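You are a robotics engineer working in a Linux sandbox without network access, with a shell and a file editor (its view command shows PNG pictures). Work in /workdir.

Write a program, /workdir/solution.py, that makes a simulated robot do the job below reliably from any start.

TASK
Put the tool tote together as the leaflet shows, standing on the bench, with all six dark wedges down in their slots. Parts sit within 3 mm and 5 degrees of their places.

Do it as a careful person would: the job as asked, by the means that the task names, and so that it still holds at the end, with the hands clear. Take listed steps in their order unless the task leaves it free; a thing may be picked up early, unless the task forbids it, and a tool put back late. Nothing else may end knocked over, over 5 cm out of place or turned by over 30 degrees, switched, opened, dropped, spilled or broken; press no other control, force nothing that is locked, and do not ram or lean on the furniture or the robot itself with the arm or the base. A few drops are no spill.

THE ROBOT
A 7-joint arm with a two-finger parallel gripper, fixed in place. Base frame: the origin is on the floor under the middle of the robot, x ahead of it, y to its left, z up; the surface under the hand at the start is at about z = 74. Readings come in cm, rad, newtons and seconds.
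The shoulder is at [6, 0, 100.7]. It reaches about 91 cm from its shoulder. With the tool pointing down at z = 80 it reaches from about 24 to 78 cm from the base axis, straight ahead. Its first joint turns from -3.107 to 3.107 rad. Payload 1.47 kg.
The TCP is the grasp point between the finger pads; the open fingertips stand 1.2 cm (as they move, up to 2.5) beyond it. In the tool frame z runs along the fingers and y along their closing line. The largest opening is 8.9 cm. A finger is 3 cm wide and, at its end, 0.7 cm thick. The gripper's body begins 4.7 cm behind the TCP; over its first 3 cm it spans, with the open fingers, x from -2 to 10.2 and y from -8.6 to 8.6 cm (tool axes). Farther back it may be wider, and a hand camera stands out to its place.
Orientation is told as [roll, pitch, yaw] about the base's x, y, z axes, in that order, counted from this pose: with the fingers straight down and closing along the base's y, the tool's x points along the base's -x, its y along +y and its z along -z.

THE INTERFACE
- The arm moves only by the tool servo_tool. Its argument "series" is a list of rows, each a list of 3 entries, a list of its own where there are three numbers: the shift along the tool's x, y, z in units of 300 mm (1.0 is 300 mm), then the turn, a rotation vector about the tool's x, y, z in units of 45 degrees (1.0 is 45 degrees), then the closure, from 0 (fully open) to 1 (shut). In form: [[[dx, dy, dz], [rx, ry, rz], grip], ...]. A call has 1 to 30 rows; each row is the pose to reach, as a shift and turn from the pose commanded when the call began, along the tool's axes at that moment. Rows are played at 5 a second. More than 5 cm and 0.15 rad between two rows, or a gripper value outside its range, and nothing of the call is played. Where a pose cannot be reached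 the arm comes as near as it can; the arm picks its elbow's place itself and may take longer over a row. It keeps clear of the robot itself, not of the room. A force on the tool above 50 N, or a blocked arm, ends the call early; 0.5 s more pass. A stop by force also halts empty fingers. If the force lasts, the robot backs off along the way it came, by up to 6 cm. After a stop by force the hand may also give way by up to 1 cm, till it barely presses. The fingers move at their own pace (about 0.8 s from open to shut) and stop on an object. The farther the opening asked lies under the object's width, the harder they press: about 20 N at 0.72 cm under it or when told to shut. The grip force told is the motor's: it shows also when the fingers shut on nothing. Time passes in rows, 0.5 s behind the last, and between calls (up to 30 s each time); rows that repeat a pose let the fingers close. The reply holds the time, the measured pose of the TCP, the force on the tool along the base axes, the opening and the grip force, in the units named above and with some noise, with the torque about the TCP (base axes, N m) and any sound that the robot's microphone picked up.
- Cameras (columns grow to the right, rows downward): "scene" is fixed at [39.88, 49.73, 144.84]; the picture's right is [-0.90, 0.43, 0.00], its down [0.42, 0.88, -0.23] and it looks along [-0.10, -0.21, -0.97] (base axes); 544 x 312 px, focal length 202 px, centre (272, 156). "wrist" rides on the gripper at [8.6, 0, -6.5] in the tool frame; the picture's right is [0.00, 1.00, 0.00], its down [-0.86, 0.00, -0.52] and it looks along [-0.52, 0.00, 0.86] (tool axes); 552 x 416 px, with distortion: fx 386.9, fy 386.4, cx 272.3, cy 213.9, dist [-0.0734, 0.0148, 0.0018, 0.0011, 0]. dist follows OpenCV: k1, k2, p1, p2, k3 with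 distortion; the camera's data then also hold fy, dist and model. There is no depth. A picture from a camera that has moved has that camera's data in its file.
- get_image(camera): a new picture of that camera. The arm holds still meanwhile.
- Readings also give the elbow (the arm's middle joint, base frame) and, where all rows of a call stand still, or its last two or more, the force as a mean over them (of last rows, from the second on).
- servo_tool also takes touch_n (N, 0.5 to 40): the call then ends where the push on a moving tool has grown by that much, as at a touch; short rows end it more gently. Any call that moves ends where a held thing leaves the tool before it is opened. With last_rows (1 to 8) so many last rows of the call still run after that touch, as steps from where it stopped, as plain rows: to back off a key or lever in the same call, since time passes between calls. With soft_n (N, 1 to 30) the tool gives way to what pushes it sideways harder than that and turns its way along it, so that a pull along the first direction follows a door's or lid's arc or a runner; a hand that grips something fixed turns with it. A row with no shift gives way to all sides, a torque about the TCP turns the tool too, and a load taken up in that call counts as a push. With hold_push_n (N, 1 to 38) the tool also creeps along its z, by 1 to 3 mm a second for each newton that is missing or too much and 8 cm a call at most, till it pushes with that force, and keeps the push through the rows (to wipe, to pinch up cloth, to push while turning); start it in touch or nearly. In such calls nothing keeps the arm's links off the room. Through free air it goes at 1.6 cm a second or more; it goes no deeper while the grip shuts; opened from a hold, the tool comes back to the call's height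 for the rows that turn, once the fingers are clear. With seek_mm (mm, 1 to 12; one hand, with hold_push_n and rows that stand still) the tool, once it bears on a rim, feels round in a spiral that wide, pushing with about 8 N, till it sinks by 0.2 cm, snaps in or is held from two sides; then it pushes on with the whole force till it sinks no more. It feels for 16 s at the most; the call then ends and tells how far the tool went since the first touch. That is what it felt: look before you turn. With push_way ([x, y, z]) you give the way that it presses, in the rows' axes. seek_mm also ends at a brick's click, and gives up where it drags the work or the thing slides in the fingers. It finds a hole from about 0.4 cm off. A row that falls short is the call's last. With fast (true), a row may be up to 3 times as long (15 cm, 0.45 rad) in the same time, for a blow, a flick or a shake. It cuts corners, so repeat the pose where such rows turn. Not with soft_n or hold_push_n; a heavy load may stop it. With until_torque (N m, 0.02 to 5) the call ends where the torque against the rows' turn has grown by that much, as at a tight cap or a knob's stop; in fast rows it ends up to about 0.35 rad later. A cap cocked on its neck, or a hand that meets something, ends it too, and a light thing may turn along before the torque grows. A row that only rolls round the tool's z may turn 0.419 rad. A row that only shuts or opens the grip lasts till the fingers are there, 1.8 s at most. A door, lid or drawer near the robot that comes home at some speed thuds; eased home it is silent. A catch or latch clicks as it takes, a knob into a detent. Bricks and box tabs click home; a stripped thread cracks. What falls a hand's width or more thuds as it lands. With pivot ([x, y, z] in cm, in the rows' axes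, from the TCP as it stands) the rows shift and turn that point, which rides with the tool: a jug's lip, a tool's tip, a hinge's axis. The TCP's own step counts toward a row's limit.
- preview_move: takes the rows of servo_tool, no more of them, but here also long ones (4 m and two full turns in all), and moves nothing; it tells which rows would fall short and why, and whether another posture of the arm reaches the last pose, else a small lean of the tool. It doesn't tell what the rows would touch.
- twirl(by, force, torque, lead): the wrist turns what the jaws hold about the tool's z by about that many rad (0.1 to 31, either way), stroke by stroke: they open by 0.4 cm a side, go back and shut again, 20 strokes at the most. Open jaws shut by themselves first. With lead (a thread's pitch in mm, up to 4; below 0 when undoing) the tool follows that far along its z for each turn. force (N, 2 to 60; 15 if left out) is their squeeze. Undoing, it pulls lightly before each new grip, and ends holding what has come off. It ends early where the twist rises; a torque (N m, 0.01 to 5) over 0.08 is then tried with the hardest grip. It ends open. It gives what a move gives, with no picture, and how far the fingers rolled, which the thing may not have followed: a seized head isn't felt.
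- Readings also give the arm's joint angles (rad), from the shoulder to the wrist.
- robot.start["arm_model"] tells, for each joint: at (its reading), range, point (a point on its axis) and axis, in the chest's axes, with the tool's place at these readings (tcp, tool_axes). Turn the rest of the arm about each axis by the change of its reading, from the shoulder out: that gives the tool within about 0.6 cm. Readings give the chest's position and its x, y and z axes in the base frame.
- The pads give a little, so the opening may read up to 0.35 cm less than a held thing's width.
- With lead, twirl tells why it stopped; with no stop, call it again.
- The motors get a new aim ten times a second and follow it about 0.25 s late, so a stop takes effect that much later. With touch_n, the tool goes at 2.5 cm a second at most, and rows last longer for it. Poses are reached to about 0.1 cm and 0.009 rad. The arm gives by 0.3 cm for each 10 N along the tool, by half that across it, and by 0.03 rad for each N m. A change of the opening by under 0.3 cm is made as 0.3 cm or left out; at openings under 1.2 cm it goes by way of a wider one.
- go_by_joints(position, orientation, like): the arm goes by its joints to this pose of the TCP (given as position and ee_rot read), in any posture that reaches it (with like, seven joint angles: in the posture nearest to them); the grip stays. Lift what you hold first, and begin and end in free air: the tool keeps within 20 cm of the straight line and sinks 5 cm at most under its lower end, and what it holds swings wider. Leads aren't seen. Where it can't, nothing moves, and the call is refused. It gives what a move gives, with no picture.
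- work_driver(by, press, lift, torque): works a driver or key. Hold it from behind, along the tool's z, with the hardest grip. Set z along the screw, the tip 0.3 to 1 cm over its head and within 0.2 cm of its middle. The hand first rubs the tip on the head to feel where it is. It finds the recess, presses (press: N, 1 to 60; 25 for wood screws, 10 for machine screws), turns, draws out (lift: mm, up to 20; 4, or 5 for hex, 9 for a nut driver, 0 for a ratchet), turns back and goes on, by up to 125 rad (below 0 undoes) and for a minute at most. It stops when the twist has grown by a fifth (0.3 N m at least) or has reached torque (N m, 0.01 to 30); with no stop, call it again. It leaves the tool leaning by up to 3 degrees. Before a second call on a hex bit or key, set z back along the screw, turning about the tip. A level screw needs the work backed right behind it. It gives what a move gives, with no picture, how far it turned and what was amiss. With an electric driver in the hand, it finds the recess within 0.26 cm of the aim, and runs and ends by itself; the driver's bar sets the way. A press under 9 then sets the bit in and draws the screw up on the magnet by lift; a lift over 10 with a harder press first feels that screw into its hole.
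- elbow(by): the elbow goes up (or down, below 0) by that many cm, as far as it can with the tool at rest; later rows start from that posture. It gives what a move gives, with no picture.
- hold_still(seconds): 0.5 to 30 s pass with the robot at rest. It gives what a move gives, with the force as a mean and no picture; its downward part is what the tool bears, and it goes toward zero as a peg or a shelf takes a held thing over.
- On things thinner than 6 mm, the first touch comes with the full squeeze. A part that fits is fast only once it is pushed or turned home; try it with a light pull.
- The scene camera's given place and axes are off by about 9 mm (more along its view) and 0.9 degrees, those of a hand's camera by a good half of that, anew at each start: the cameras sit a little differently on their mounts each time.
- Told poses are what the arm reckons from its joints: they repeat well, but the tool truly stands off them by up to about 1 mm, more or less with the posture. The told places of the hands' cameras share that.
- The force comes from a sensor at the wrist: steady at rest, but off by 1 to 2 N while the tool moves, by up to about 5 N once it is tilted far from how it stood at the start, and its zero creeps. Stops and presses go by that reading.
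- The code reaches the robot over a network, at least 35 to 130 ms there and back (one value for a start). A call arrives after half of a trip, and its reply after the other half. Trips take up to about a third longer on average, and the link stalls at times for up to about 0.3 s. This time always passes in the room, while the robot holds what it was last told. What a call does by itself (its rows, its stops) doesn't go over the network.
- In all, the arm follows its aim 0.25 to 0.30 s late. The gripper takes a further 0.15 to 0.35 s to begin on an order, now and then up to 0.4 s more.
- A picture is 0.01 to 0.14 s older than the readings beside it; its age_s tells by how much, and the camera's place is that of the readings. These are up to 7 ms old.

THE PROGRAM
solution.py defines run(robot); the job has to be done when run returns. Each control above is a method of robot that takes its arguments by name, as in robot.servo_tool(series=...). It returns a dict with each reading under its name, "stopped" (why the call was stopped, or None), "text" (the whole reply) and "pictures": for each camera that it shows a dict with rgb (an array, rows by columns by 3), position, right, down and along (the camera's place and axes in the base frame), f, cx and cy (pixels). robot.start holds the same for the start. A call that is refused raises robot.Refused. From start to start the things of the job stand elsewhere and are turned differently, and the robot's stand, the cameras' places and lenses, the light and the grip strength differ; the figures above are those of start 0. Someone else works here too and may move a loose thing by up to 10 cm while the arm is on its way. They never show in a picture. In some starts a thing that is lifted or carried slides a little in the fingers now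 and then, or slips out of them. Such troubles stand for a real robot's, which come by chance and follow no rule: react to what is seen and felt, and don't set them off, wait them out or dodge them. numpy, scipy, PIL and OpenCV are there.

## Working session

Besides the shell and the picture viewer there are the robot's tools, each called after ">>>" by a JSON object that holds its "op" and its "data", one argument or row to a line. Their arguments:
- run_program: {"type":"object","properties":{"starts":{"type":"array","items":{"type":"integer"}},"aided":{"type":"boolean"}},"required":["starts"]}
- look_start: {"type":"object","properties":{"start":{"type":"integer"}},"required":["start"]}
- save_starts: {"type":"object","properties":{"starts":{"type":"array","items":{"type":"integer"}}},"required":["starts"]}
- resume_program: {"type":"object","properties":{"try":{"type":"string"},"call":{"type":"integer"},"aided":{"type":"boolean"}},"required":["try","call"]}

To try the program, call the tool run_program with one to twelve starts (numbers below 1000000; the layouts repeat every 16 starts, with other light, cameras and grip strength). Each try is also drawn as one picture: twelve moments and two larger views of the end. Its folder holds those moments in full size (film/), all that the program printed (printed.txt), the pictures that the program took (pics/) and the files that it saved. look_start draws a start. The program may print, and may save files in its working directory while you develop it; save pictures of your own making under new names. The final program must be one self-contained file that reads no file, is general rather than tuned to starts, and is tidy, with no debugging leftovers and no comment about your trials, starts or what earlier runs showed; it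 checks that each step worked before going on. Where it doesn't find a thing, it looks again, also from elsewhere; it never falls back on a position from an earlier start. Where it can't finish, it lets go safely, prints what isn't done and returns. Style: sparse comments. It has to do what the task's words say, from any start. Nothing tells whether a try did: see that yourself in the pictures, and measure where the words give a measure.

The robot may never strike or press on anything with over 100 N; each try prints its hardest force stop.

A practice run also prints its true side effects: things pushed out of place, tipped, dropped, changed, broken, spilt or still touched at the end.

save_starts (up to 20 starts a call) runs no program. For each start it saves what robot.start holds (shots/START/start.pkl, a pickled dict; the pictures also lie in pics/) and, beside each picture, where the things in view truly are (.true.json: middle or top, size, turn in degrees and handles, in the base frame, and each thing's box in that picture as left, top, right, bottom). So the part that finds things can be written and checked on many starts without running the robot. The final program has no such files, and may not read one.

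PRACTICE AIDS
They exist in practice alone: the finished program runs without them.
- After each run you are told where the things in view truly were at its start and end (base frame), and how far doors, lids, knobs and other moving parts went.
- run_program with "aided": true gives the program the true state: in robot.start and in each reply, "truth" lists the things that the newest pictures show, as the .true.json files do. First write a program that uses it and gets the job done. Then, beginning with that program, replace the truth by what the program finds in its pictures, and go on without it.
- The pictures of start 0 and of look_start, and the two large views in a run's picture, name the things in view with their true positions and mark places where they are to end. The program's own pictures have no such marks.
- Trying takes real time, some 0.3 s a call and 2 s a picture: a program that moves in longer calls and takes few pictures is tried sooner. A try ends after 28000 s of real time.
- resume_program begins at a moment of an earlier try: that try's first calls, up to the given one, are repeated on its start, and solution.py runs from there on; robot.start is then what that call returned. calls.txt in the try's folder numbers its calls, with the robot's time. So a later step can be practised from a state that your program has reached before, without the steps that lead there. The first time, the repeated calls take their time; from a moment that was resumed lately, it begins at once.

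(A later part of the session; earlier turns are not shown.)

```bash
cd /workdir; sed -n 1,260p src/50_plan.py
```

```text
# ---------------------------------------------------------------- planning

HOVER, SPARE = 6.0, 1.4
FIXTURES = (STAND, LEAFLET)


class Seat:
    """Where a part belongs in the bottom's frame, and the straight way in.

    way points back out. gates are the depths still to go at which the part has to enter something.
    leads are the points of the part that enter first; each follows a host, the seat of another part.
    short is the depth at which the fingers let go: a wedge drops the last bit, the bar is pushed.
    A board goes into its grooves heel first, with its toe higher by rise.
    """

    def __init__(self, step, shape, T, way, aside, start, gates, leads, hosts=()):
        self.step, self.shape, self.T, self.way, self.aside, self.start = step, shape, T, way, aside, start
        self.gates, self.leads, self.hosts = gates, np.array(leads, float), hosts
        self.steepest = {WEDGE: 0.7, END: 0.3}.get(shape, 0.05)
        self.short = {WEDGE: 0.7, HANDLE: 2.6}.get(shape, 0.0)
        self.rise = {SIDE: 1.0, DIVIDER: 0.6}.get(shape, 0.0)
        self.thing, self.misses, self.stance = None, 0, np.eye(4)
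        if self.rise:
            heel, toe = self.leads
            along = unit(toe - heel)
            self.stance = shift(0.15 * along) @ spin_about(heel, self.rise / norm(toe - heel) * np.cross(along, Z))


def leaflet_steps():
    signs = (1, -1)

    def place(x, y, z, quarters):
        return shift(x, y, z) @ spin(quarters * QUARTER * Z)

    ends = [Seat(0, END, place(10.7 * s, 0, 0, s + 1), s * X, Z, 5.8, [4.0], [(0.7, 2.6 * t, 3.3) for t in signs])
            for s in signs]
    wedges = [Seat(1, WEDGE, place(12.085 * s, 2.6 * t, 1.8, s - 1), Z, s * X, 3.0, [2.2], [(0, 0, 0)])
              for s in signs for t in signs]
    sides = [Seat(2, SIDE, place(0, 5.6 * t, 2.6, t + 1), Z, t * Y, 11.0, [9.85],
                  [(-10.45 * s * t, 0, 0) for s in signs], ends) for t in signs]
    dividers = [Seat(3, DIVIDER, place(3.4 * s, 0, 4, s), Z, -s * X, 4.9, [4.0],
                     [(5.35 * s * t, 0, 0) for t in signs], sides) for s in signs]
    handle = Seat(4, HANDLE, shift(0, 0, 13.4), X, Z, 26.4, [25.4, 4.0], [(10.7 * s, 0, 0.8) for s in signs], ends)
    keys = [Seat(5, WEDGE, place(12.085 * s, 0, 12.8, s - 1), Z, s * X, 4.2, [2.2], [(0, 0, 0)], [handle])
            for s in signs]
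    return [ends, wedges, sides, dividers, [handle], keys]


def distance_between(a, b):
    return a.shape.gap(b.shape, inv(a.T) @ b.T, 15)


def tilts(poses):
    return np.arccos(np.clip(-poses[..., 2, 2], -1, 1))


def usable(poses, widths, level, steepest=1.1):
    """Which tool poses are steep enough and clear of the bench."""
    good, widths = tilts(poses) < steepest, np.broadcast_to(widths, len(poses))
    for width in np.unique(widths):
        points = np.concatenate([solid.hull for opening in (width, width + SPARE) for solid in hand(opening)])
        some = good & (widths == width)
        good[some] = (poses[some, 2, :3] @ points.T).min(1) + poses[some, 2, 3] > level + 0.17
    return good


@functools.lru_cache(None)
def clear_grips(step):
    """Which grips leave room between the hand and the parts that are in place by this step."""
    steps = leaflet_steps()
    seat = steps[step][0]
    parts = [Thing(BOTTOM, np.eye(4))] + [other for seats in steps[:step + 1] for other in seats if other is not seat]
    grasps = grasps_of(seat.shape)
    clear = tilts(seat.T @ grasps.G) < seat.steepest
    for i in np.nonzero(clear & (seat.shape is not HANDLE))[0]:
        home, width = shift(seat.short * seat.way) @ seat.T @ grasps.G[i], grasps.width[i]
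        stages = [(home, width), (home, width + SPARE), (home @ shift(0, 0, -3), width + SPARE),
                  (shift((seat.start - seat.short) * seat.way) @ home, width)]
        clear[i] = all(hand_gap(part.shape, inv(T) @ part.T, opening, 0.3) > 0.2
                       for T, opening in stages for part in parts)
    return clear


def working_poses():
    """The farthest poses of the hand round the tote, in the bottom's frame."""
    poses = [shift(15.4, y, 12) @ spin(0.26 * Y) for y in (2.6, -2.6)] + [shift(13.5, 0, 24), shift(19, 0, 16.5)]
    return np.array([spin((turn + np.pi) * Z) @ T @ spin(np.pi * Z) @ DOWN for turn in (0, np.pi) for T in poses])


class Plan:
    """Take the thing, seen as `twin`, at `grip` in its frame; hold it by G; bring it to `goal`."""

    def __init__(self, thing, twin, G, width, goal, cost, blockers, skew=np.eye(4)):
        self.thing, self.twin, self.G, self.width, self.goal = thing, twin, G, width, goal
        self.cost, self.blockers, self.grip = cost + 1.5 * len(blockers), blockers, G @ skew


class Planner(Lookout):
    def __init__(self, robot):
        super().__init__(robot)
        self.steps, self.site, self.skyline, self.bumps = leaflet_steps(), None, None, []

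    def loose(self, shape=None):
        return [thing for thing in self.things if thing not in self.tote()
                and thing.shape not in FIXTURES and shape in (None, thing.shape)]

    def open_seats(self, shape=None):
        """The empty seats of the first step that has any."""
        steps = ([seat for seat in step if not seat.thing and shape in (None, seat.shape)] for step in self.steps)
        return next(filter(None, steps), [])

    def tote_to_be(self):
        site = self.bottom.T if self.site is None else self.site
        return [Thing(BOTTOM, site)] + [Thing(seat.shape, site @ seat.T) for step in self.steps[:3] for seat in step]

    def place_of(self, seat, left=0.0):
        """The seat's pose as its hosts really stand, with a depth left to go."""
        T = self.bottom.T @ seat.T
        if seat.hosts and all(host.thing for host in seat.hosts):
            drawn = carry(T, seat.leads)
            real = np.array([carry(host.thing.T @ inv(host.T) @ seat.T, lead)
                             for host, lead in zip(seat.hosts, seat.leads)])
            turn = np.cross(unit(drawn[-1] - drawn[0]), unit(real[-1] - real[0]))
            T = shift(real.mean(0)) @ spin(turn) @ shift(-drawn.mean(0)) @ T
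        return T @ shift(left * seat.way @ seat.T[:3, :3])

    def way_out(self, seat):
        return self.bottom.T[:3, :3] @ seat.way

    def approach(self, seat):
        """Where a part waits before it goes in."""
        aside = self.bottom.T[:3, :3] @ seat.aside * {WEDGE: 1.6, END: 2.2}.get(seat.shape, 0.5)
        return shift(aside) @ self.place_of(seat, seat.start)

    def depth_left(self, seat, T):
        mark = seat.leads.mean(0) if seat.shape is END else seat.shape.middle
        return (carry(inv(self.place_of(seat)) @ T, mark) - mark) @ (seat.way @ seat.T[:3, :3])

    def astray(self, seat, T):
        """How far the leads of a part at T are off their way."""
        on_way = self.place_of(seat, self.depth_left(seat, T))
        return min(norm(carry(T @ twin, seat.leads) - carry(on_way, seat.leads)).max() for twin in seat.shape.twins)

    def in_holes(self, seat, T):
        """For each end, whether a bar at T is in its hole."""
        holes = carry(inv(T) @ self.place_of(seat), seat.leads) - HANDLE.middle
        return (np.abs(holes) < (14.6, 0.8, 0.8)).all(1)

    def engaged(self, seat, T):
        """Whether a part at T has entered the seat, if only by a little."""
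        if seat.shape is HANDLE:
            return self.in_holes(seat, T).any()
        return -4 < self.depth_left(seat, T) < seat.gates[0] - 0.1 and self.astray(seat, T) < 0.5

    def workable(self, poses, widths, steepest=1.1, backs=(HOVER, 0)):
        """Which tool poses are usable and within reach, as is the way back from them."""
        good = usable(poses, widths, self.level, steepest)
        good &= self.beyond_fence(poses[:, :3, 3] - 55 * poses[:, :3, 2]) < 4  # the elbow swings the way the hand leans
        for back in backs:
            if good.any():
                q, reached = self.arm.solve(poses[good] @ shift(0, 0, -back))
                links = self.arm.links(q)
                clear = (links[..., 2] > np.maximum(self.skyline(links), self.level + 9)).all(1)
                good[good] = reached & (clear | (tilts(poses[good]) < 0.35))
        return good

    def hindrances(self, poses, width, fixed):
        """The loose things in the way of the open hand at these poses, or None if a fixed thing is."""
        found, fixtures = set(), [thing for thing in self.things if thing.shape in FIXTURES]
        for T in poses:
            def near(things, gap):
                return {t for t in things if hand_gap(t.shape, inv(T) @ t.T, width + SPARE, 0.5) < gap}

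            if (self.beyond_fence(carry(T, hand(width + SPARE)[1].hull)).max() > 10
                    or near(fixed, 0.15) or near(fixtures, 0.45)):
                return None
            found |= near(set(self.loose()) - set(fixed), 0.45)
        return found

    def in_the_way_of(self, thing, grip, width, fixed):
        """The same for the way to a grip on a thing, and for the closing fingers.

        A grip at which they have met something twice is not tried again.
        """
        bumps = sum(norm((T - grip)[:3, 3]) < 2 and np.abs(np.diag(inv(T) @ grip)).min() > 0.94 for T in self.bumps)
        pinched = {other for other in self.things
                   if other is not thing and hand(width)[0].gap(other.shape, inv(grip) @ other.T, 0.3) < -0.1}
        if bumps < 2 and pinched <= set(self.loose()) - set(fixed):
            found = self.hindrances([grip @ shift(0, 0, -back) for back in (0, 2, 4, HOVER)], width, fixed)
            return None if found is None else found | pinched

    def burden(self, thing):
        """The loose things that lie or lean on this one."""
        return {other for other in self.loose() if other.middle[2] > thing.middle[2] + 0.2
                and abs(other.T[2, 2]) < 0.999 and thing.shape.gap(other.shape, inv(thing.T) @ other.T, 0.3) < 0.2}

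    def swept(self, shape, poses, gap=0.8):
        """The things other than the tote that a part would meet at these poses."""
        return {thing for thing in self.things if thing not in self.tote()
                and any(shape.gap(thing.shape, inv(T) @ thing.T, gap + 0.1) < gap for T in poses)}

    def grip_costs(self, shape, T):
        """Steep, broad grips over the middle are the best."""
        grasps = grasps_of(shape)
        poses = T @ grasps.G
        lever = norm((poses[:, :3, 3] + 1.5 * poses[:, :3, 2] - carry(T, shape.middle))[:, :2])
        hard_to_see = 0.9 * np.abs(grasps.G[:, 0, 1]) if shape is WEDGE else 0
        variety = self.unrest * self.dice.random(len(poses))  # so that a plan that fails is not made again and again
        return tilts(poses) + 0.12 * lever - 0.7 * np.log(grasps.area) + hard_to_see + variety

    def stroke_from(self, seat, tool):
        """How far the fingers can carry the bar from here before they come up to an end."""
        along = (tool[..., :3, 3] - self.place_of(seat)[:3, 3]) @ self.way_out(seat)
        return along - np.where(along > 11, 13.45, -7.95)

    def strokes(self, seat, left, homes):
        """For each grip on the bar, the depth that is left at the end of its stroke."""
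        way = self.way_out(seat)
        along = (homes[:, :3, 3] - self.place_of(seat)[:3, 3]) @ way
        until = np.maximum(seat.short, left - self.stroke_from(seat, shift(left * way) @ homes))
        sees_tip = (homes[:, :3, 0] @ way < -0.9) & (np.abs(along + 7.5) < 0.8)
        for gate in seat.gates:
            if left > gate - 0.3:
                until = np.where(sees_tip, until, np.maximum(until, gate + 0.6))
        return until

    def seat_grips(self, seat, left):
        """The grips that suit the seat, best first: index, cost and the depth that they leave."""
        grasps, place = grasps_of(seat.shape), self.place_of(seat)
        homes, way = place @ grasps.G, self.way_out(seat)
        until = self.strokes(seat, left, homes) if seat.shape is HANDLE else np.full(len(homes), seat.short)
        good = clear_grips(seat.step) & ((until == seat.short) | (until < min(left, seat.gates[0]) - 2))
        for depth, backs in (np.full(len(homes), left), (1.5, 0)), (until, (HOVER, 0)):
            poses = homes[good]
            poses[:, :3, 3] += np.outer(depth[good], way)
            good[good] = self.workable(poses, grasps.width[good], backs=backs)
        costs = self.grip_costs(seat.shape, place) + until
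        if seat.shape is HANDLE:
            costs -= homes[:, :3, 0] @ way  # better with the tote in view
        return sorted(((i, costs[i], until[i]) for i in np.nonzero(good)[0]), key=lambda row: row[1])

    def plan_fitting(self, seat, things, left):
        """The best way to bring one of these things to the seat, or None."""
        grasps, rows = grasps_of(seat.shape), self.seat_grips(seat, left)
        swept = self.swept(seat.shape, [self.place_of(seat, depth) for depth in np.linspace(0, left + 0.6, 12)])
        if not rows or (seat.shape is HANDLE and swept - set(self.loose())):
            return None
        index, swept, options = np.array([row[0] for row in rows]), swept & set(self.loose()), []
        homes = self.place_of(seat) @ grasps.G[index]
        fixed = [part for part in self.tote() if seat.shape is HANDLE or (part.seat and part.seat.step > seat.step)]

        @functools.lru_cache(None)
        def at_seat(i, until):
            poses = [self.place_of(seat, depth) @ grasps.G[i] for depth in np.linspace(until, left, 4)]
            return self.hindrances(poses + [poses[0] @ shift(0, 0, -back) for back in (2, 4)], grasps.width[i], fixed)

        for thing, twin in itertools.product(things, seat.shape.twins):
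            poses = thing.T @ twin @ grasps.G[index]
            far = 0.015 * norm(thing.middle - self.place_of(seat)[:3, 3])
```

```bash
cd /workdir; sed -n 260,479p src/50_plan.py; sed -n 288,306p src/60_job.py
```

```text
            far = 0.015 * norm(thing.middle - self.place_of(seat)[:3, 3])
            if left == seat.start or norm(rotvec(inv(self.place_of(seat)) @ thing.T @ twin)) < 1:
                for k in np.nonzero(self.workable(poses, grasps.width[index], 0.8))[0]:
                    cost = rows[k][1] + tilts(poses[k]) + far + 0.15 * self.arm.swing(poses[k], homes[k])
                    options.append((cost, k, thing, twin))
        best = None
        for cost, k, thing, twin in sorted(options, key=lambda option: option[0]):
            if best and cost > best.cost - 0.2:
                break
            i, _, until = rows[k]
            G, width, there = grasps.G[i], grasps.width[i], at_seat(i, until)
            if there is None:
                continue
            here = self.in_the_way_of(thing, thing.T @ twin @ G, width, [thing, *self.tote()])
            if here is not None:
                plan = Plan(thing, twin, G, width, until, cost, (here | there | swept | self.burden(thing)) - {thing})
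                best = plan if best is None or plan.cost < best.cost else best
        return best

    def stays_at_hand(self, thing):
        """Whether the thing can still be taken by a good grip when the tote is built."""
        grasps, twins, fixed = grasps_of(thing.shape), thing.shape.twins, self.tote_to_be()
        grips = np.argsort(self.grip_costs(thing.shape, thing.T))[:16]
        poses = np.concatenate([thing.T @ twin @ grasps.G[grips] for twin in twins])
        widths = np.tile(grasps.width[grips], len(twins))
        return any(self.in_the_way_of(thing, poses[k], widths[k] + 1, fixed) is not None
                   for k in np.nonzero(self.workable(poses, widths))[0])

    def free_spots(self, thing, rest):
        """Poses on the bench with room round them, clear of the work on the tote, and their costs."""
        reach, shape = 19 if self.open_seats(END) else 15, thing.shape
        taken = [other.corners for other in self.things if other is not thing]
        taken.append(carry(self.tote_to_be()[0].T, box(-reach, reach, -7.5, 7.5, 0, 0)))
        bench = Chart.covered([self.outline])
        room = Chart(np.minimum(Chart.distances(Chart.covered(taken)).values, 3 * Chart.distances(1 - bench).values))
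        grid = Chart.SPOTS[::3, ::3][bench[::3, ::3] > 0]
        awkward = np.maximum(0, np.abs(norm(grid - self.arm.shoulder[:2]) - 48) - 12)
        far = 0.02 * norm(grid - thing.middle[:2]) + 0.01 * norm(grid - self.bottom.middle[:2])
        far += sum(3 * (norm(grid - stop) < 6) for stop in thing.stops)
        skin, rows = np.r_[shape.hull, carry(inv(rest), underside(carry(rest, shape.skin), 1.2))], []
        for turn in np.linspace(0, 2 * np.pi, 24 if shape.radius > 8 else 12, endpoint=False):
            T = shift(0, 0, self.level) @ spin(turn * Z) @ self.square @ rest
            least = room(grid[:, None] + carry(T, skin)[:, :2]).min(1)
            costs = far + 0.1 * awkward + 0.5 * np.maximum(0, 5 - least) + self.unrest * self.dice.random(len(grid))
            costs[least < 1.5] = np.inf
            for _ in range(12):
                k = costs.argmin()
                rows += [(shift(*grid[k], 0) @ T, costs[k])] if costs[k] < np.inf else []
                costs[norm(grid - grid[k]) < 7] = np.inf
        return np.array([T for T, _ in rows]).reshape(-1, 4, 4), np.array([cost for _, cost in rows])

    def resting_places(self, thing, rests, steepest, margin):
        """The free places for a thing: their poses, the cost of going on from each, and of each grip there.

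        A thing that has fallen over may need several moves, with a new grip for each, to reach its seat.
        """
        shape, grasps, tables = thing.shape, grasps_of(thing.shape), []
        relief = self.relief([other for other in self.things if other is not thing] + self.tote_to_be(), margin)
        for rest in rests:
            spots, costs = self.free_spots(thing, rest)
            for twin in shape.twins if len(spots) else ():
                grips = np.nonzero(usable(rest @ twin @ grasps.G, grasps.width, -0.02, steepest))[0]
                _, samples, family = np.unique(grasps.family[grips], return_index=True, return_inverse=True)
                good = np.zeros((len(spots), len(samples)), bool)
                for k, i in enumerate(grips[samples]):
                    skin = hand_skin(grasps.width[i] + SPARE)
                    skin = underside(carry(rest @ twin @ grasps.G[i], np.r_[skin, skin - HOVER * Z]), 1.3)
                    skin = carry(inv(rest), skin) @ spots[:, :3, :3].transpose(0, 2, 1) + spots[:, None, :3, 3]
                    good[:, k] = (skin[..., 2] > relief(skin)).all(1)
                at, by = np.nonzero(good)
                tried = grips[samples[by]]
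                good[at, by] = self.workable(spots[at] @ twin @ grasps.G[tried], grasps.width[tried])
                table = np.where(good[:, family], self.grip_costs(shape, rest @ twin)[grips] + 2, np.inf)
                tables.append((rest, spots @ twin, costs, grips, table.astype(np.float32)))
        to_seat = np.full(len(grasps.G), 30.0)
        for i, cost, _ in (row for seat in self.open_seats(shape) for row in self.seat_grips(seat, seat.start)):
            to_seat[i] = min(to_seat[i], cost + 2)
        to_seat[tilts(grasps.G) > 0.75] = np.inf
        for _ in range(4):
            onward = [np.min([(table + to_seat[grips]).min(1, initial=99) for other, _, _, grips, table in tables
                              if other is rest], 0) + costs for rest, _, costs, _, _ in tables]
            for (_, _, _, grips, table), ahead in zip(tables, onward):
                to_seat[grips] = np.minimum(to_seat[grips], (table + ahead[:, None]).min(0))
        return [(spots, ahead, grips, table) for (_, spots, _, grips, table), ahead in zip(tables, onward)]

    def best_spot(self, thing, G, width, spots, costs):
        """The cheapest of these spots at which the thing can be set down by this grip, and its cost; or None."""
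        order = np.argsort(costs)[:min(30, (costs < 99).sum())]
        for k in order[self.workable(spots[order] @ G, width)]:
            if self.in_the_way_of(thing, spots[k] @ G, width, self.tote()) in (set(), {thing}):
                return spots[k], costs[k]

    def plan_moving(self, thing, staying):
        """The best way to set a thing down elsewhere, on its way to a seat, while some others stay; or None."""
        shape, grasps, best = thing.shape, grasps_of(thing.shape), None
        for rests, steepest, margin in (shape.rests[:1], 0.3, 1.5), (shape.rests, 1.1, 1.0), (shape.rests, 1.1, 0.5):
            if steepest < 1 and abs(thing.T[2, 2]) < 0.97:
                continue
            places, ahead = self.resting_places(thing, rests, steepest, margin), np.full(len(grasps.G), np.inf)
            for _, onward, grips, table in places:
                ahead[grips] = np.minimum(ahead[grips], (table + onward[:, None]).min(0))
            costs, tried = ahead + self.grip_costs(shape, thing.T), collections.Counter()
            for angle in 0, 0.2, -0.2, 0.4, -0.4:
                skew, index = spin_about(1.5 * Z, angle * X), np.argsort(costs)[:(costs < 99).sum()]
                for i in index[self.workable(thing.T @ grasps.G[index] @ skew, grasps.width[index])]:
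                    G, width, penalty = grasps.G[i], grasps.width[i], 8 * abs(angle)
                    tried[angle, grasps.family[i]] += 1
                    if (best and costs[i] + penalty > best.cost - 0.3) or tried[angle, grasps.family[i]] > 8:
                        continue
                    here = self.in_the_way_of(thing, thing.T @ G @ skew, width, [thing, *staying, *self.tote()])
                    offers = ((spots, onward + table[:, grips == i].min(1, initial=99))
                              for spots, onward, grips, table in places)
                    there = here is not None and self.best_spot(thing, G, width, *map(np.concatenate, zip(*offers)))
                    if there:
                        plan = Plan(thing, np.eye(4), G, width, there[0], costs[i] - ahead[i] + there[1] + penalty,
                                    here | self.burden(thing), skew)
                        best = plan if best is None or plan.cost < best.cost else best
            if best and best.cost < 34:
                break
        return best

    def spot_for_held(self):
        """A free pose on the bench for what is held, with the grip as it is, or None."""
        thing, G, below = self.held, inv(self.hold), levelled(self.held.T, self.level)
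        if (thing.T[2, 2] > 0.99 and Chart(Chart.covered([self.outline]))(below[:3, 3])
                and all(thing.shape.gap(other.shape, inv(below) @ other.T, 0.6) > 0.5
                        for other in self.things if other is not thing)
                and self.best_spot(thing, G, self.width, below[None], np.zeros(1))):
            return below
        for rest, twin in itertools.product(thing.shape.rests, thing.shape.twins):
            if tilts(rest @ twin @ G) < 1.1:
                spots, costs = self.free_spots(thing, rest @ twin)
                found = self.best_spot(thing, G, self.width, spots,
                                       costs + [0.2 * self.arm.swing(self.arm.T, T @ G) for T in spots])
                if found:
                    return found[0]

    def clearing_steps(self, thing):
        """Steps over the bench that do not bring a thing closer to others; those into the open come first."""
        def gaps(step):
            moved = [Thing(thing.shape, shift(k * step) @ thing.T) for k in (0, 0.2, 0.4, 0.7, 1)]
            return [min(5, *(distance_between(a, b) for b in self.things if b is not thing)) for a in moved]

        inside, rows = Chart.distances(1 - Chart.covered([self.outline])), []
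        for step in (5 * carry(spin(turn * Z), X) for turn in np.arange(16) * np.pi / 8):
            room, margin = gaps(step), min(5, inside(thing.middle + step))
            if min(room) > room[0] - 0.3 and margin > 0:
                rows.append((sum(room) + margin + 3 * self.unrest * self.dice.random(), step))
        return [step for _, step in sorted(rows, key=lambda row: -row[0])]

    def plan_drawing(self, thing):
        """A way to pinch a thing that is hemmed in and to draw it out, or None."""
        if all(distance_between(thing, other) > 4 for other in self.things if other is not thing):
            return None
        grasps, steps, fixed = grasps_of(thing.shape, True), self.clearing_steps(thing), [thing, *self.tote()]
        poses = thing.T @ grasps.G
        order = np.argsort(tilts(poses) - 0.7 * np.log(grasps.area) + self.unrest * self.dice.random(len(poses)))
        for i in order[self.workable(poses[order], grasps.width[order])]:
            width = grasps.width[i]
            for step in steps if self.in_the_way_of(thing, poses[i], width, fixed) == set() else ():
                path = np.array([shift(k * step) @ poses[i] for k in (0.2, 0.5, 1)])
                if self.workable(path, width).all() and self.hindrances(path, width, self.tote()) in (set(), {thing}):
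                    return Plan(thing, np.eye(4), grasps.G[i], width, shift(step) @ thing.T, 0, set())

    def plan_dragging(self, thing):
        """Two tool poses between which the shut fingertips can drag a thing out by its top, or None."""
        shape, fingers, others = thing.shape, hand(0)[0], [other for other in self.things if other is not thing]

        def top(offset):
            plumb = thing.middle + offset + np.outer(np.arange(10, -1, -0.05), Z)
            return plumb[shape.inside(carry(inv(thing.T), plumb))][:1]

        for step in self.clearing_steps(thing):
            spots = np.concatenate([top(k * step) for k in (0, -0.08, 0.2)])
            for lean, spot, side, quarters in itertools.product((0, 0.3, 0.6), spots, (0, 0.5, -0.5, 1, -1), range(4)):
                T = spin((heading(step) + side) * Z) @ spin(lean * Y) @ spin(quarters * QUARTER * Z) @ DOWN
                tips = carry(T, fingers.hull)
                T = shift(spot - tips[tips[:, 2] < tips[:, 2].min() + 0.1].mean(0)) @ T
                if lean and fingers.gap(shape, inv(T) @ thing.T) < -0.12:
                    continue
                poses = np.array([T @ shift(0, 0, -4), T, shift(step / 2) @ T, shift(step) @ T])
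                if self.workable(poses, 0, backs=(0,)).all() and all(
                        hand_gap(other.shape, inv(P) @ other.T, 0, 0.5) > 0.3 for P in poses for other in others):
                    return poses[[1, 3]]

    def good_sites(self, sites, margin):
        """Yields those poses of the bottom at which all the work is within reach and clear of the fixtures."""
        for some in np.array_split(sites, len(sites) // 100 + 1):
            poses = some[:, None] @ working_poses()
            poses[..., :3, 3] += margin * unit((poses[..., :3, 3] - self.arm.shoulder) * [1, 1, 0])
            reached = self.arm.solve(poses)[1].reshape(len(some), 2, -1)
            for site in some[reached[..., :3].all((1, 2)) & reached[..., 3].any(1)]:
                ends = [site @ shift(left * seat.way) @ seat.T for seat in self.steps[0] for left in (0, 3, 6)]
                hands = [site @ T @ shift(0, 0, k) for T in working_poses() for k in (0, 5)]
                if (not self.swept(END, ends, 0.3 + margin) - set(self.loose())
                        and self.hindrances(hands, 2.4, []) is not None):
                    yield site

    def plan_sliding(self, hemmed=()):
        """The best way to slide the bottom to a good site, well away from the things that it hems in; or None."""
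        bottom, grasps, best = self.bottom, grasps_of(BOTTOM), None
        steps = np.arange(-13.5, 14, 1.5)
        moves = np.array(list(itertools.product(steps, steps, np.linspace(-0.6, 0.6, 13))))
        moves = moves[np.argsort(norm(moves * [1, 1, 12]))]
        sites = (bottom.T @ shift(x, y, 0) @ spin(turn * Z) for x, y, turn in moves)
        sites = np.array([T for T in sites if all(BOTTOM.gap(t.shape, inv(T) @ t.T, 5) > 4 for t in hemmed)])
        grips = sorted(np.nonzero((tilts(grasps.G) < 0.3) & (grasps.area > 2.5))[0], key=lambda i: tilts(grasps.G[i]))
        for site in itertools.islice(self.good_sites(sites, 2.0), 25):
            path, cost = line(bottom.T, site, 1.5), 0.2 * BOTTOM.apart(site, bottom.T)
            swept = self.swept(BOTTOM, path)
            for i in grips if swept <= set(self.loose()) - set(hemmed) else ():
                G, width = grasps.G[i], grasps.width[i]
                if self.workable(np.array([bottom.T, site]) @ G, width).all():
                    here = self.in_the_way_of(bottom, bottom.T @ G, width, [bottom, *hemmed])
                    there = self.hindrances([T @ G for T in path], width, hemmed)
                    if here is not None and there is not None:
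                        plan = Plan(bottom, np.eye(4), G, width, site, cost, here | there | swept)
                        best = plan if best is None or plan.cost < best.cost else best
                        break
        return best
            if seat.shape is SIDE and self.depth_left(seat, thing.T) > 7.3:
                self.pass_ledge(seat)
            self.advance(seat, 0.3)
            self.creep(-way, 0.7, 5 if seat.shape is END else 2)
        self.leave(seat)

    def leave(self, seat):
        """Lets go of a part in its seat."""
        thing = self.held
        left = self.depth_left(seat, thing.T)
        self.let_go()
        stays_short = seat.shape is HANDLE or (seat.shape is END and left > 0.5)
        self.check(seat, thing, [self.look()], left if stays_short else 0)

    def fit_in_seat(self, seat, thing, views, left):
        """Takes the thing to have this much depth left, unless the pictures clearly show otherwise."""
        shape, others = thing.shape, [other for other in self.things if other is not thing]
        expected, guided = self.place_of(seat, left), seat.way[2] > 0
        if shape is HANDLE:  # in one hole only, it hangs tip down or tail down
```

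```bash
cd /workdir; grep -n "def lengthwise" -A32 src/20_vision.py; grep -n "^class Fit" -A75 src/20_vision.py; cat tmp/t17b.py; cat tmp/ck.py
```

```text
221:def lengthwise(thing, fit, views, others):
222-    """Long edges fit anywhere along a bar or a side: this moves the fit to where the few edges across do as well."""
223-    shape, others = thing.shape, [other for other in others if other is not thing]
224-    steps, inertia = (75, 10) if shape is HANDLE else (140, 2)
225-
226-    def evidence(offset):
227-        moved, total = Thing(shape, fit.T @ shift(offset * X)), -min(inertia, 12 * abs(offset))
228-        for view in views:
229-            index = view.visible(moved, others)
230-            if len(index):
231-                *_, support, rim = view.match(shape, moved.T, index, 2)
232-                across = np.abs(shape.along[index, 0]) < 0.5
233-                total += (support[across] - 0.3).sum() + 0.3 * (support[rim & ~across] - 0.45).sum()
234-        return total
235-
236-    if fit.count < 20 or (evidence(0) > 40 * len(views) if shape is HANDLE else fit.score > 0.8):
237-        return fit
238-    offset = max(np.arange(-steps, steps + 1) * 0.06, key=evidence)
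239-    moved = Thing(shape, fit.T @ shift(offset * X))
240-    return Fit([moved], views, others, ANYHOW / 10, spans=(3, 2, 2)) if offset else fit
241-
242-
243-def bench_colour(colours):
244-    """The commonest warm colour among these."""
245-    colours = colours[(colours[:, 0] > -0.05) & (colours[:, 1] > 0.02)]
246-    colours = colours[::max(1, len(colours) // 1500)] / [0.015, 0.02, 0.25]
247-    near = norm(colours[:, None] - colours) < 1.5
248-    return np.float32(np.median(colours[near[near.sum(1).argmax()]], 0) * [0.015, 0.02, 0.25])
249-
250-
251-def calibrate(camera, things, views, spans):
252-    """Fits the camera's offset together with the things' places. Returns how far the bench's height moved."""
253-    rise = 0.0
185:class Fit:
186-    """Draws the edges of things that move as one onto those in some pictures.
187-
188-    spread holds what is known beforehand: three shifts and three turns, about the axes of the pose `about`.
189-    """
190-
191-    def __init__(self, things, views, others, spread=ON_BENCH, about=None, spans=(6, 5, 4, 3, 2, 2), move=np.eye(4)):
192-        about = shift(things[0].T[:3, 3]) if about is None else about
193-        others = [other for other in others if other not in things]
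194-        back, stiffness = inv(about), np.diag(np.asarray(spread, float) ** -2)
195-        for step, span in enumerate(spans):
196-            if step in (0, len(spans) - 2):
197-                group = [Thing(thing.shape, move @ thing.T) for thing in things]
198-                seen = [(view, thing, view.visible(moved, others + group))
199-                        for view in views for thing, moved in zip(things, group)]
200-            so_far = back @ move @ about
201-            H, g = stiffness.copy(), -stiffness @ np.r_[so_far[:3, 3], rotvec(so_far)]
202-            support, rims = [np.zeros(0)], [np.zeros(0, bool)]
203-            for view, thing, index in seen:
204-                if len(index) > 3:
205-                    offset, weight, slope, good, rim = view.match(thing.shape, move @ thing.T, index, span)
206-                    slope = slope @ about[:3, :3]
207-                    J = np.c_[slope, np.cross(carry(back @ move @ thing.T, thing.shape.edges[index]), slope)]
208-                    H += J.T @ (J * weight[:, None])
209-                    g += J.T @ (weight * offset)
210-                    support.append(good)
211-                    rims.append(rim)
212-            change = np.linalg.solve(H, g)
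213-            move = rigid(about @ shift(change[:3]) @ spin(change[3:]) @ back @ move)
214-        support, rims = np.concatenate(support), np.concatenate(rims)
215-        self.move, self.T = move, rigid(move @ things[0].T)
216-        self.count, self.total = rims.sum(), support.sum()
217-        self.score = support[rims].sum() / (self.count + 3)
218-        self.merit = self.total * self.score
219-
220-
221-def lengthwise(thing, fit, views, others):
222-    """Long edges fit anywhere along a bar or a side: this moves the fit to where the few edges across do as well."""
223-    shape, others = thing.shape, [other for other in others if other is not thing]
224-    steps, inertia = (75, 10) if shape is HANDLE else (140, 2)
225-
226-    def evidence(offset):
227-        moved, total = Thing(shape, fit.T @ shift(offset * X)), -min(inertia, 12 * abs(offset))
228-        for view in views:
229-            index = view.visible(moved, others)
230-            if len(index):
231-                *_, support, rim = view.match(shape, moved.T, index, 2)
232-                across = np.abs(shape.along[index, 0]) < 0.5
233-                total += (support[across] - 0.3).sum() + 0.3 * (support[rim & ~across] - 0.45).sum()
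234-        return total
235-
236-    if fit.count < 20 or (evidence(0) > 40 * len(views) if shape is HANDLE else fit.score > 0.8):
237-        return fit
238-    offset = max(np.arange(-steps, steps + 1) * 0.06, key=evidence)
239-    moved = Thing(shape, fit.T @ shift(offset * X))
240-    return Fit([moved], views, others, ANYHOW / 10, spans=(3, 2, 2)) if offset else fit
241-
242-
243-def bench_colour(colours):
244-    """The commonest warm colour among these."""
245-    colours = colours[(colours[:, 0] > -0.05) & (colours[:, 1] > 0.02)]
246-    colours = colours[::max(1, len(colours) // 1500)] / [0.015, 0.02, 0.25]
247-    near = norm(colours[:, None] - colours) < 1.5
248-    return np.float32(np.median(colours[near[near.sum(1).argmax()]], 0) * [0.015, 0.02, 0.25])
249-
250-
251-def calibrate(camera, things, views, spans):
252-    """Fits the camera's offset together with the things' places. Returns how far the bench's height moved."""
253-    rise = 0.0
254-    for span in spans:
255-        n = 7 + 3 * len(things)
256-        H, g = np.diag(np.r_[[4.0] * 3, [1e4] * 3, 4.0, np.ones(n - 7)]), np.zeros(n)
257-        for view, (k, thing) in itertools.product(views, enumerate(things)):
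258-            index = view.visible(thing, things)
259-            if len(index) < 10:
260-                continue
import pickle,numpy as np,collections
r=pickle.load(open('/workdir/tmp/t16b_0.pkl','rb'))+pickle.load(open('/workdir/tmp/t16b_1.pkl','rb'))
off=np.arange(-7,8)*0.05; print(len(r))
by=collections.defaultdict(list)
for k,n,left,ms,sc in r:
    o=[];
    for s in sc:
        e=s-np.minimum(2,12*np.abs(off)); i=e.argmax(); o.append((round(off[i]*10,1),round(s[i]-s[7],1)))
    by[k].append((n,left,ms,o))
cnt=collections.Counter((a,abs(o[a][0])) for k in by if '370' not in k for n,l,ms,o in by[k] for a in (0,1)); print(sorted(cnt.items()))
for k in sorted(by):
    if any(abs(x[0])>=1 for n,l,ms,o in by[k] for x in o): print(k,' '.join('%d/%.0f/m%d:%s'%(n,l,ms,','.join('%g(%.0f)'%x if x[0] else '0' for x in o)) for n,l,ms,o in by[k]))
# load checkpoints and pictures of a run
import sys,glob,json,os
src="".join(open(f).read() for f in sorted(glob.glob("/workdir/src/[1-9]*.py")))+open("/workdir/tmp/dev.py").read(); exec(src)
from PIL import Image
class _Fake: n=0
_S['r']=_Fake(); _log=lambda *a:print(*a)
def rundir(k): return glob.glob('/workdir/runs/%s*'%k)[0]
def job(k,n):
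    d=rundir(k); f='%s/K%04d.pkl'%(d,n)
    return _load(f if os.path.exists(f) else '%s/S%04d.pkl'%(d,n))
def picfiles(k):
    d=rundir(k); calls=[l.split() for l in open(d+'/calls.txt')]
    ns=[int(c[0]) for c in calls if 'get_image' in c]; fs=sorted(glob.glob(d+'/pics/*.png'),key=lambda f:int(os.path.basename(f).split('_')[0]))
    return dict(zip(ns[::-1],fs[::-1]))
def view(k,n,j,opening=None):
    f=picfiles(k)[n]; p=json.load(open(f[:-4]+'.json')); p['rgb']=np.asarray(Image.open(f).convert('RGB'))
    v=View(p,j.arm.camera,j.arm.opening if opening is None else opening); m=j.arm.camera.mounts
    v.tool=v.told@inv(pose(CAMERA[:3,:3],np.median(m,0)) if m else CAMERA); return v
```

```bash
cd /workdir; cat tmp/t16b.py; cat tmp/dev.py | head -150; grep -n "def aloft" -B2 -A14 src/40_bench.py; grep -n "^BOTTOM\|^END\|^SIDE\|^DIVIDER\|^HANDLE\|^WEDGE" -A6 src/10_geom.py | head -80
```

```text
exec(open('/workdir/tmp/ck.py').read())
import re
def scan(thing,views,others):
    shape,others=thing.shape,[o for o in others if o is not thing]; out=[]
    for offset in np.arange(-7,8)*0.05:
        moved,total=Thing(shape,thing.T@shift(offset*X)),0
        for view in views:
            index=view.visible(moved,others)
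            if len(index):
                *_,support,rim=view.match(shape,moved.T,index,2)
                across=np.abs(shape.along[index,0])<0.5
                total+=(support[across]-0.3).sum()+0.3*(support[rim&~across]-0.45).sum()
        out.append(total)
    return np.array(out)
res=[]
runs=sorted(d for d in glob.glob('/workdir/runs/0[45][0158-9]*')+glob.glob('/workdir/runs/053*') if os.path.exists(d+'/log.txt') and '274' not in d and '049' not in d)
for d in runs[int(sys.argv[1])::2]:
    k=os.path.basename(d); on=False; misses=0; rows=[]
    for l in open(d+'/log.txt'):
        if '== next' in l: on='divider' in l
        if on and ' align ' in l: misses=int(l.split()[-1])
        m=re.match(r' *(\d+) look held.* left ([\d.]+) ',l)
        if on and m and 4.3<float(m[2])<9: rows.append((int(m[1]),float(m[2]),misses))
    for n,left,ms in rows[:14 if '370' not in k else 99]:
        try: j=job(k,n); v=view(k,n,j)
        except Exception as e: continue
        if j.held is None or j.held.shape is not DIVIDER: continue
        sides=sorted([t for t in j.tote() if t.shape is SIDE],key=lambda t:norm(t.middle-v.T[:3,3]))
        res.append((k,n,left,ms,[scan(t,[v],j.things) for t in sides]))
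pickle.dump(res,open('/workdir/tmp/t16b_%s.pkl'%sys.argv[1],'wb'))


# ======== dev wrapper
import pickle, os, time, traceback
RESUME = None
STOP_AFTER = None
MAX_TROUBLE = 2
#DEVCONF
class _R:
    def __init__(s, robot): s.robot, s.start, s.n, s.Refused = robot, robot.start, 0, robot.Refused
    def __getattr__(s, name):
        f = getattr(s.robot, name)
        def g(**k):
            s.n += 1
            o = f(**k)
            if name != 'get_image' and (o['stopped'] or 'out of reach' in o['text'] or 'sound' in o['text'].lower()):
                _log('  !', name, o['stopped'], [l for l in o['text'].split('\n') if 'reach' in l or 'ound' in l])
            return o
        return g
_LOG = []
_S = {'job': None, 'pic': 0, 'r': None}
def _log(*a):
    with open('log.txt', 'a') as f: f.write('%4d %s\n' % (_S['r'].n, ' '.join(str(x) for x in a).replace('np.float64', '')))
def _r(v, n=2): return np.round(v, n).tolist()
SH = {s.name: s for s in (BOTTOM, END, SIDE, DIVIDER, HANDLE, WEDGE, STAND, LEAFLET)}
class _P(pickle.Pickler):
    def persistent_id(s, o): return o.name if isinstance(o, Shape) else 'robot' if isinstance(o, _R) else None
class _U(pickle.Unpickler):
    def persistent_load(s, i): return _S['r'] if i == 'robot' else SH[i]
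    def find_class(s, m, n): return globals()[n] if n in ('Job', 'Arm', 'Thing', 'Seat', 'Camera', 'View', 'Plan', 'Chart') else super().find_class(m, n)
def _state(o): return {k: v for k, v in o.__dict__.items()}
def _save(name):
    j = _S['job']; d = _state(j); a = _state(j.arm); a['reply'] = {k: v for k, v in a['reply'].items() if k != 'pictures'}
    a['camera'] = _state(a['camera']); d['arm'] = a; d['skyline'] = None
    objs = j.things + [s for st in j.steps for s in st]
    class P(_P):
        def persistent_id(s, o):
            if isinstance(o, (Thing, Seat)): return 'obj%d' % objs.index(o)
            return _P.persistent_id(s, o)
    P(open(name, 'wb')).dump((d, [_state(o) for o in objs]))
def _load(name, n_things=16):
    objs = {}
    class U(_U):
        def persistent_load(s, i):
            if i.startswith('obj'): return objs.setdefault(int(i[3:]), object.__new__(Thing))
            return _U.persistent_load(s, i)
    d, states = U(open(name, 'rb')).load()
    for k, st in enumerate(states):
        o = objs.setdefault(k, object.__new__(Thing)); o.__dict__.update(st)
        if 'gates' in st: o.__class__ = Seat
    j = object.__new__(Job); a = object.__new__(Arm); a.__dict__.update(d['arm']); c = Camera(); c.__dict__.update(a.camera); a.camera = c
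    j.__dict__.update(d); j.arm = a
    if not hasattr(j, 'square'):
        j.set_outline(np.c_[j.outline[:, :2], j.outline[:, 0] * 0 + 74], j.facing(j.bottom.T)[:, 0])
    j.skyline = j.relief(j.things, 7)
    if not hasattr(j, 'bumps'): j.bumps = []
    if not hasattr(j, 'taken_hold'): j.taken_hold = j.hold
    for s, new in zip(sum(j.steps, []), sum(leaflet_steps(), [])):
        for k in 'short', 'rise', 'stance', 'misses': setattr(s, k, getattr(new, k))
    return j
def _overlay(j, v):
    im = cv2.resize(v.image[..., ::-1].astype(np.uint8), None, fx=2, fy=2, interpolation=cv2.INTER_CUBIC)
    for t in j.things:
        for p in (v.project(carry(t.T, t.shape.edges[v.visible(t, j.things)]))[0] * 2 + .5).round().astype(int):
            im[p[1]:p[1] + 2, p[0]:p[0] + 2] = (0, 0, 255) if t.lost else (255, 0, 255) if t is j.held else (255, 255, 0) if t in j.tote() else (0, 255, 0)
    return im
def _wrap(cls, name, before=None, after=None):
    old = getattr(cls, name)
    def f(self, *a, **k):
        if before: before(self, *a, **k)
        o = old(self, *a, **k)
        if after: after(self, o, *a, **k)
        return o
    setattr(cls, name, f)
def _after_look(j, v, **k):
    n = _S['r'].n
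    cv2.imwrite('L%04d.jpg' % n, _overlay(j, v), [1, 85]); _save('K%04d.pkl' % n)
    msg = ''
    if j.held:
        f = Fit([j.held], [v], j.things, IN_HAND / 100, v.tool, (2, 2)); h = j.hold @ _S.get('hold0', np.eye(4))
        msg = 'held %.2f/%d d%s r%s' % (f.score, f.count, _r(h[:3, 3]), _r(rotvec(h), 3))
        s = _S.get('seat')
        if s:
            left = j.depth_left(s, j.held.T); w = j.place_of(s, left); leads = [-14 * s.way + 0.8 * Z] if s.shape is HANDLE else s.leads
            msg += ' left %.2f miss %s rot %s' % (left, _r((carry(j.held.T, leads) - carry(w, leads)) @ j.bottom.T[:3, :3] * 10, 1), _r(rotvec(j.held.T @ inv(w)) @ j.bottom.T[:3, :3], 3))
    s = j.steps[4][0]
    for t in j.loose(HANDLE):
        if t is not j.held and len(j.tote()) > 10 and j.engaged(s, t.T): msg += ' bar left %.2f' % j.depth_left(s, t.T)
    f = Fit(j.tote(), [v], j.things, IN_PLAY / 100, None, (2, 2))
    _log('look', msg, 'tote %.2f/%d' % (f.score, f.count), _r(j.bottom.T[:3, 3]), [_r(rotvec(t.T @ inv(j.bottom.T @ t.seat.T)) @ j.bottom.T[:3, 1], 3) for t in j.tote() if t.shape is END and len(j.tote()) > 10] or '', [t.shape.name for t in j.things if t.lost] or '')
def _before_next(j):
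    seats = j.open_seats()
    _S['seat'] = None; _save('S%04d.pkl' % _S['r'].n)
    done = sum(bool(s.thing) for st in j.steps for s in st)
    _log('== next', seats[0].shape.name, 'done', done, 'clock', j.arm.reply.get('clock'), 'cpu', round(time.process_time()))
    if STOP_AFTER is not None and done >= STOP_AFTER: raise SystemExit
def _before_take(j, p):
    _S['hold0'] = p.G
    _log('take', p.thing.shape.name, _r(p.thing.middle, 1), 'G', _r(p.G[:3, 3]), 'tilt', _r(tilts(p.thing.T @ p.twin @ p.grip)), 'w', p.width, 'goal', _r(p.goal if np.ndim(p.goal) == 0 else p.goal[:3, 3], 1))
_wrap(Lookout, 'look', None, _after_look)
_wrap(Job, 'do_next', _before_next)
def _before_free(j):
    if _S.get('troubles', 0) > MAX_TROUBLE: raise SystemExit
_wrap(Job, 'free_hand', _before_free)
_wrap(Job, 'take', _before_take, lambda j, o, p: _log('  opening', j.arm.opening))
_wrap(Job, 'insert', lambda j, s, u: _S.update(seat=s))
_wrap(Job, 'align', lambda j, s, g: _log('align', g, s.misses))
_wrap(Job, 'creep', lambda j, *a: _S.update(n0=_S['r'].n, F=[]), lambda j, o, *a: _log('  creep', o, 'steps', _S['r'].n - _S['n0'] - 1, 'of', _r(a[1]), 'F', [_r(-f @ a[0], 1) for f, g in _S['F']]))
_wrap(Arm, 'follow', None, lambda a, o, *x, **k: _S.setdefault('F', []).append((a.felt, np.array(a.reply['ft_force']))))
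_wrap(Job, 'check', None, lambda j, o, s, t, *a: _log('check', bool(s.thing), t.lost, _r((inv(j.bottom.T @ s.T) @ t.T)[:3, 3]), _r(rotvec(inv(j.bottom.T @ s.T) @ t.T), 3)))
_wrap(Job, 'push', lambda j, s, b: _log('push', _r(j.depth_left(s, b.T))))
_wrap(Job, 'withdraw', lambda j, *a: _log('withdraw'))
_wrap(Lookout, 'candidates', None, lambda j, o, *a: _log('  cand', [(_r(f.score), int(f.count), _r(carry(f.T, a[0].middle), 1), _r(f.T[2, :3], 1)) for f in sorted(o, key=lambda f: -f.score)[:3]], 'cpu', round(time.process_time())))
_wrap(Job, 'find_tote_from_above', None, lambda j, o: _log('from above', not j.bottom.lost, _r(j.bottom.T[:3, 3])))
_wrap(Job, 'drag', lambda j, t: _log('drag', t.shape.name, _r(t.middle, 1)))
_wrap(Job, 'pass_ledge', lambda j, s: _log('pass_ledge'))
_wrap(Bench, 'low_way', None, lambda j, o, *a: _S.update(low=o))
_wrap(Bench, 'route', lambda j, *a: _S.update(low='-'), lambda j, o, *a: j.held and _log('  route', 'short' if _S['low'] == '-' else 'NONE' if _S['low'] is None else 'low' if (o[0] + o[1])[0] is _S['low'][0] else 'OLD', len(o[0]), len(o[1]), 'top', _r(max(carry(T @ j.hold, j.held.shape.hull)[:, 2].min() for T in o[0] + o[1]) - j.level, 1)))
_wrap(Job, 'press', lambda j, *a: _log('press'))
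_wrap(Job, 'set_down', lambda j, *a: _log('set_down'))
_wrap(Job, 'feed', lambda j, s, l: _log('feed', _r(l)))
_wrap(Arm, 'force', None, lambda a, o: _S.get('seat') and _S['seat'].shape is HANDLE and _log('  force', _r(o @ _S['job'].bottom.T[:3, :3]), _r(np.array(a.reply['wrist_torque']) @ _S['job'].bottom.T[:3, :3])))
_wrap(Job, 'advance', lambda j, s, l: _log('advance', _r(l)))
_wrap(Job, 'inspect', lambda j: _log('inspect'), lambda j, o: _log('  inspected', len(j.tote())))
_wrap(Lookout, 'find_again', lambda j, t, g: _log('find', t.shape.name, _r(t.middle, 1)), lambda j, o, t, g: _log('  found', _r(t.middle, 1), 'up', _r(t.T[2, :3])))
_wrap(Lookout, 'survey', None, lambda j, o: _log('survey', len(j.things), 'level', _r(j.level), 'cam', _r(j.arm.camera.offset[:3, 3]), 'mount', _r(np.median(j.arm.camera.mounts, 0) - CAMERA[:3, 3], 3)))
_oi = Trouble.__init__
Trouble.__init__ = lambda s, m: (_log('TROUBLE', m), _oi(s, m), _S.update(troubles=_S.get('troubles', 0) + (3 if 'not to be seen' in m else 1)))[1]
_run = run
def run(robot):
    r = _S['r'] = _R(robot)
    try:
        if RESUME:
            r.n = int(RESUME[-8:-4]); j = _S['job'] = _load(RESUME); j.assemble(); j.stand_clear()
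        else:
            _wrap(Job, '__init__', None, lambda j, o, rb: _S.update(job=j)); _run(r)
    except SystemExit: pass
    except Exception: _log(traceback.format_exc()); print(traceback.format_exc()[-400:])
    j = _S['job']; print('seated', sum(bool(s.thing) for st in j.steps for s in st), 'cpu', round(time.process_time()))
_wrap(Job, 'thread', lambda j, s, l: (_log('thread'), _S.update(F=[])), lambda j, o, s, l: _log('  threaded', _r(j.depth_left(s, j.held.T)), [_r(f @ j.bottom.T[:3, :3], 1) for f, g in _S['F'][-3:]], [_r(f @ j.way_out(s), 1) for f, g in _S['F']]))
_wrap(Job, 'stir', lambda j, *a: _log('  stir'))
_lw = lengthwise
def lengthwise(thing, fit, views, others):
    o = _lw(thing, fit, views, others); d = (inv(fit.T) @ o.T)[0, 3]
    if abs(d) > 0.3: _log('  lengthwise', _r(d), _r(fit.score), _r(o.score))
    return o
62-
63-    @contextlib.contextmanager
64:    def aloft(self, height):
65-        """Keeps the hand this high over the bench while things may stand where none is known."""
66-        self.floor = height
67-        try:
68-            yield
69-        finally:
70-            self.floor = 0
71-
72-    def set_outline(self, points, ahead):
73-        """The bench reaches at least as far as these points; the key stand lies along its edge."""
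74-        self.square = spin(heading(self.of(STAND)[0].T[:, 0]) * Z) if self.of(STAND) else np.eye(4)
75-        local = carry(inv(self.square), points)
76-        rectangle = carry(self.square, box(*np.c_[local.min(0), local.max(0)].ravel()))
77-        self.outline = rectangle if self.of(STAND) else points
78-        self.ahead, self.visited = ahead[:2], self.arm.shoulder[None, :2]
236:BOTTOM = Shape('bottom', 'beech', [box(-10, 10, -4.95, 4.95, 2.6, 4)] + mirrored(
237-    [box(5.2, 8, -4.95, 4.95, 0, 2.6)] + mirrored(slotted_tip(10, 2.6, 1.3, 2.6, 4), Y), X), [Z])
238:END = Shape('end', 'cherry', end_blocks(), [], [X * QUARTER, -X * QUARTER, Y * 1.637, Y * -1.637])
239:SIDE = Shape('side', 'cherry', [box(-10.45, 10.45, -0.6, 0.2, 0, 5.4), box(-2.76, 2.76, 0.2, 0.6, 0, 5.4)]
240-             + mirrored([box(4.04, 10.45, 0.2, 0.6, 0, 5.4)], X), [Y], [X * QUARTER, -X * QUARTER, Y * QUARTER])
241:DIVIDER = Shape('divider', 'pine', [box(-5.35, 5.35, -0.6, 0.6, 0, 4)], [X, Y, Z], [X * QUARTER, Y * QUARTER])
242:HANDLE = Shape('handle bar', 'pine', mirrored(slotted_tip(0, 0, 1.2, 0, 1.6), X), [X, Y, Z],
243-               [X * QUARTER, Y * QUARTER])
244:WEDGE = Shape('wedge', 'walnut', wedge_blocks(), [Z], [Y * QUARTER, X * QUARTER, X * 1.222, X * np.pi], 0.08)
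245-STAND = Shape('key stand', 'deal', stand_blocks(), [Z], spacing=0.2)
246-LEAFLET = Shape('leaflet', 'paper', [np.r_[box(-21, 21, -9.75, 9.65, 0, 1)[:4], box(-21, 21, 5.4, 5.6, 0, 26.3)[4:]]],
247-                spacing=0.4)
248-
249-
250-class Thing:
```

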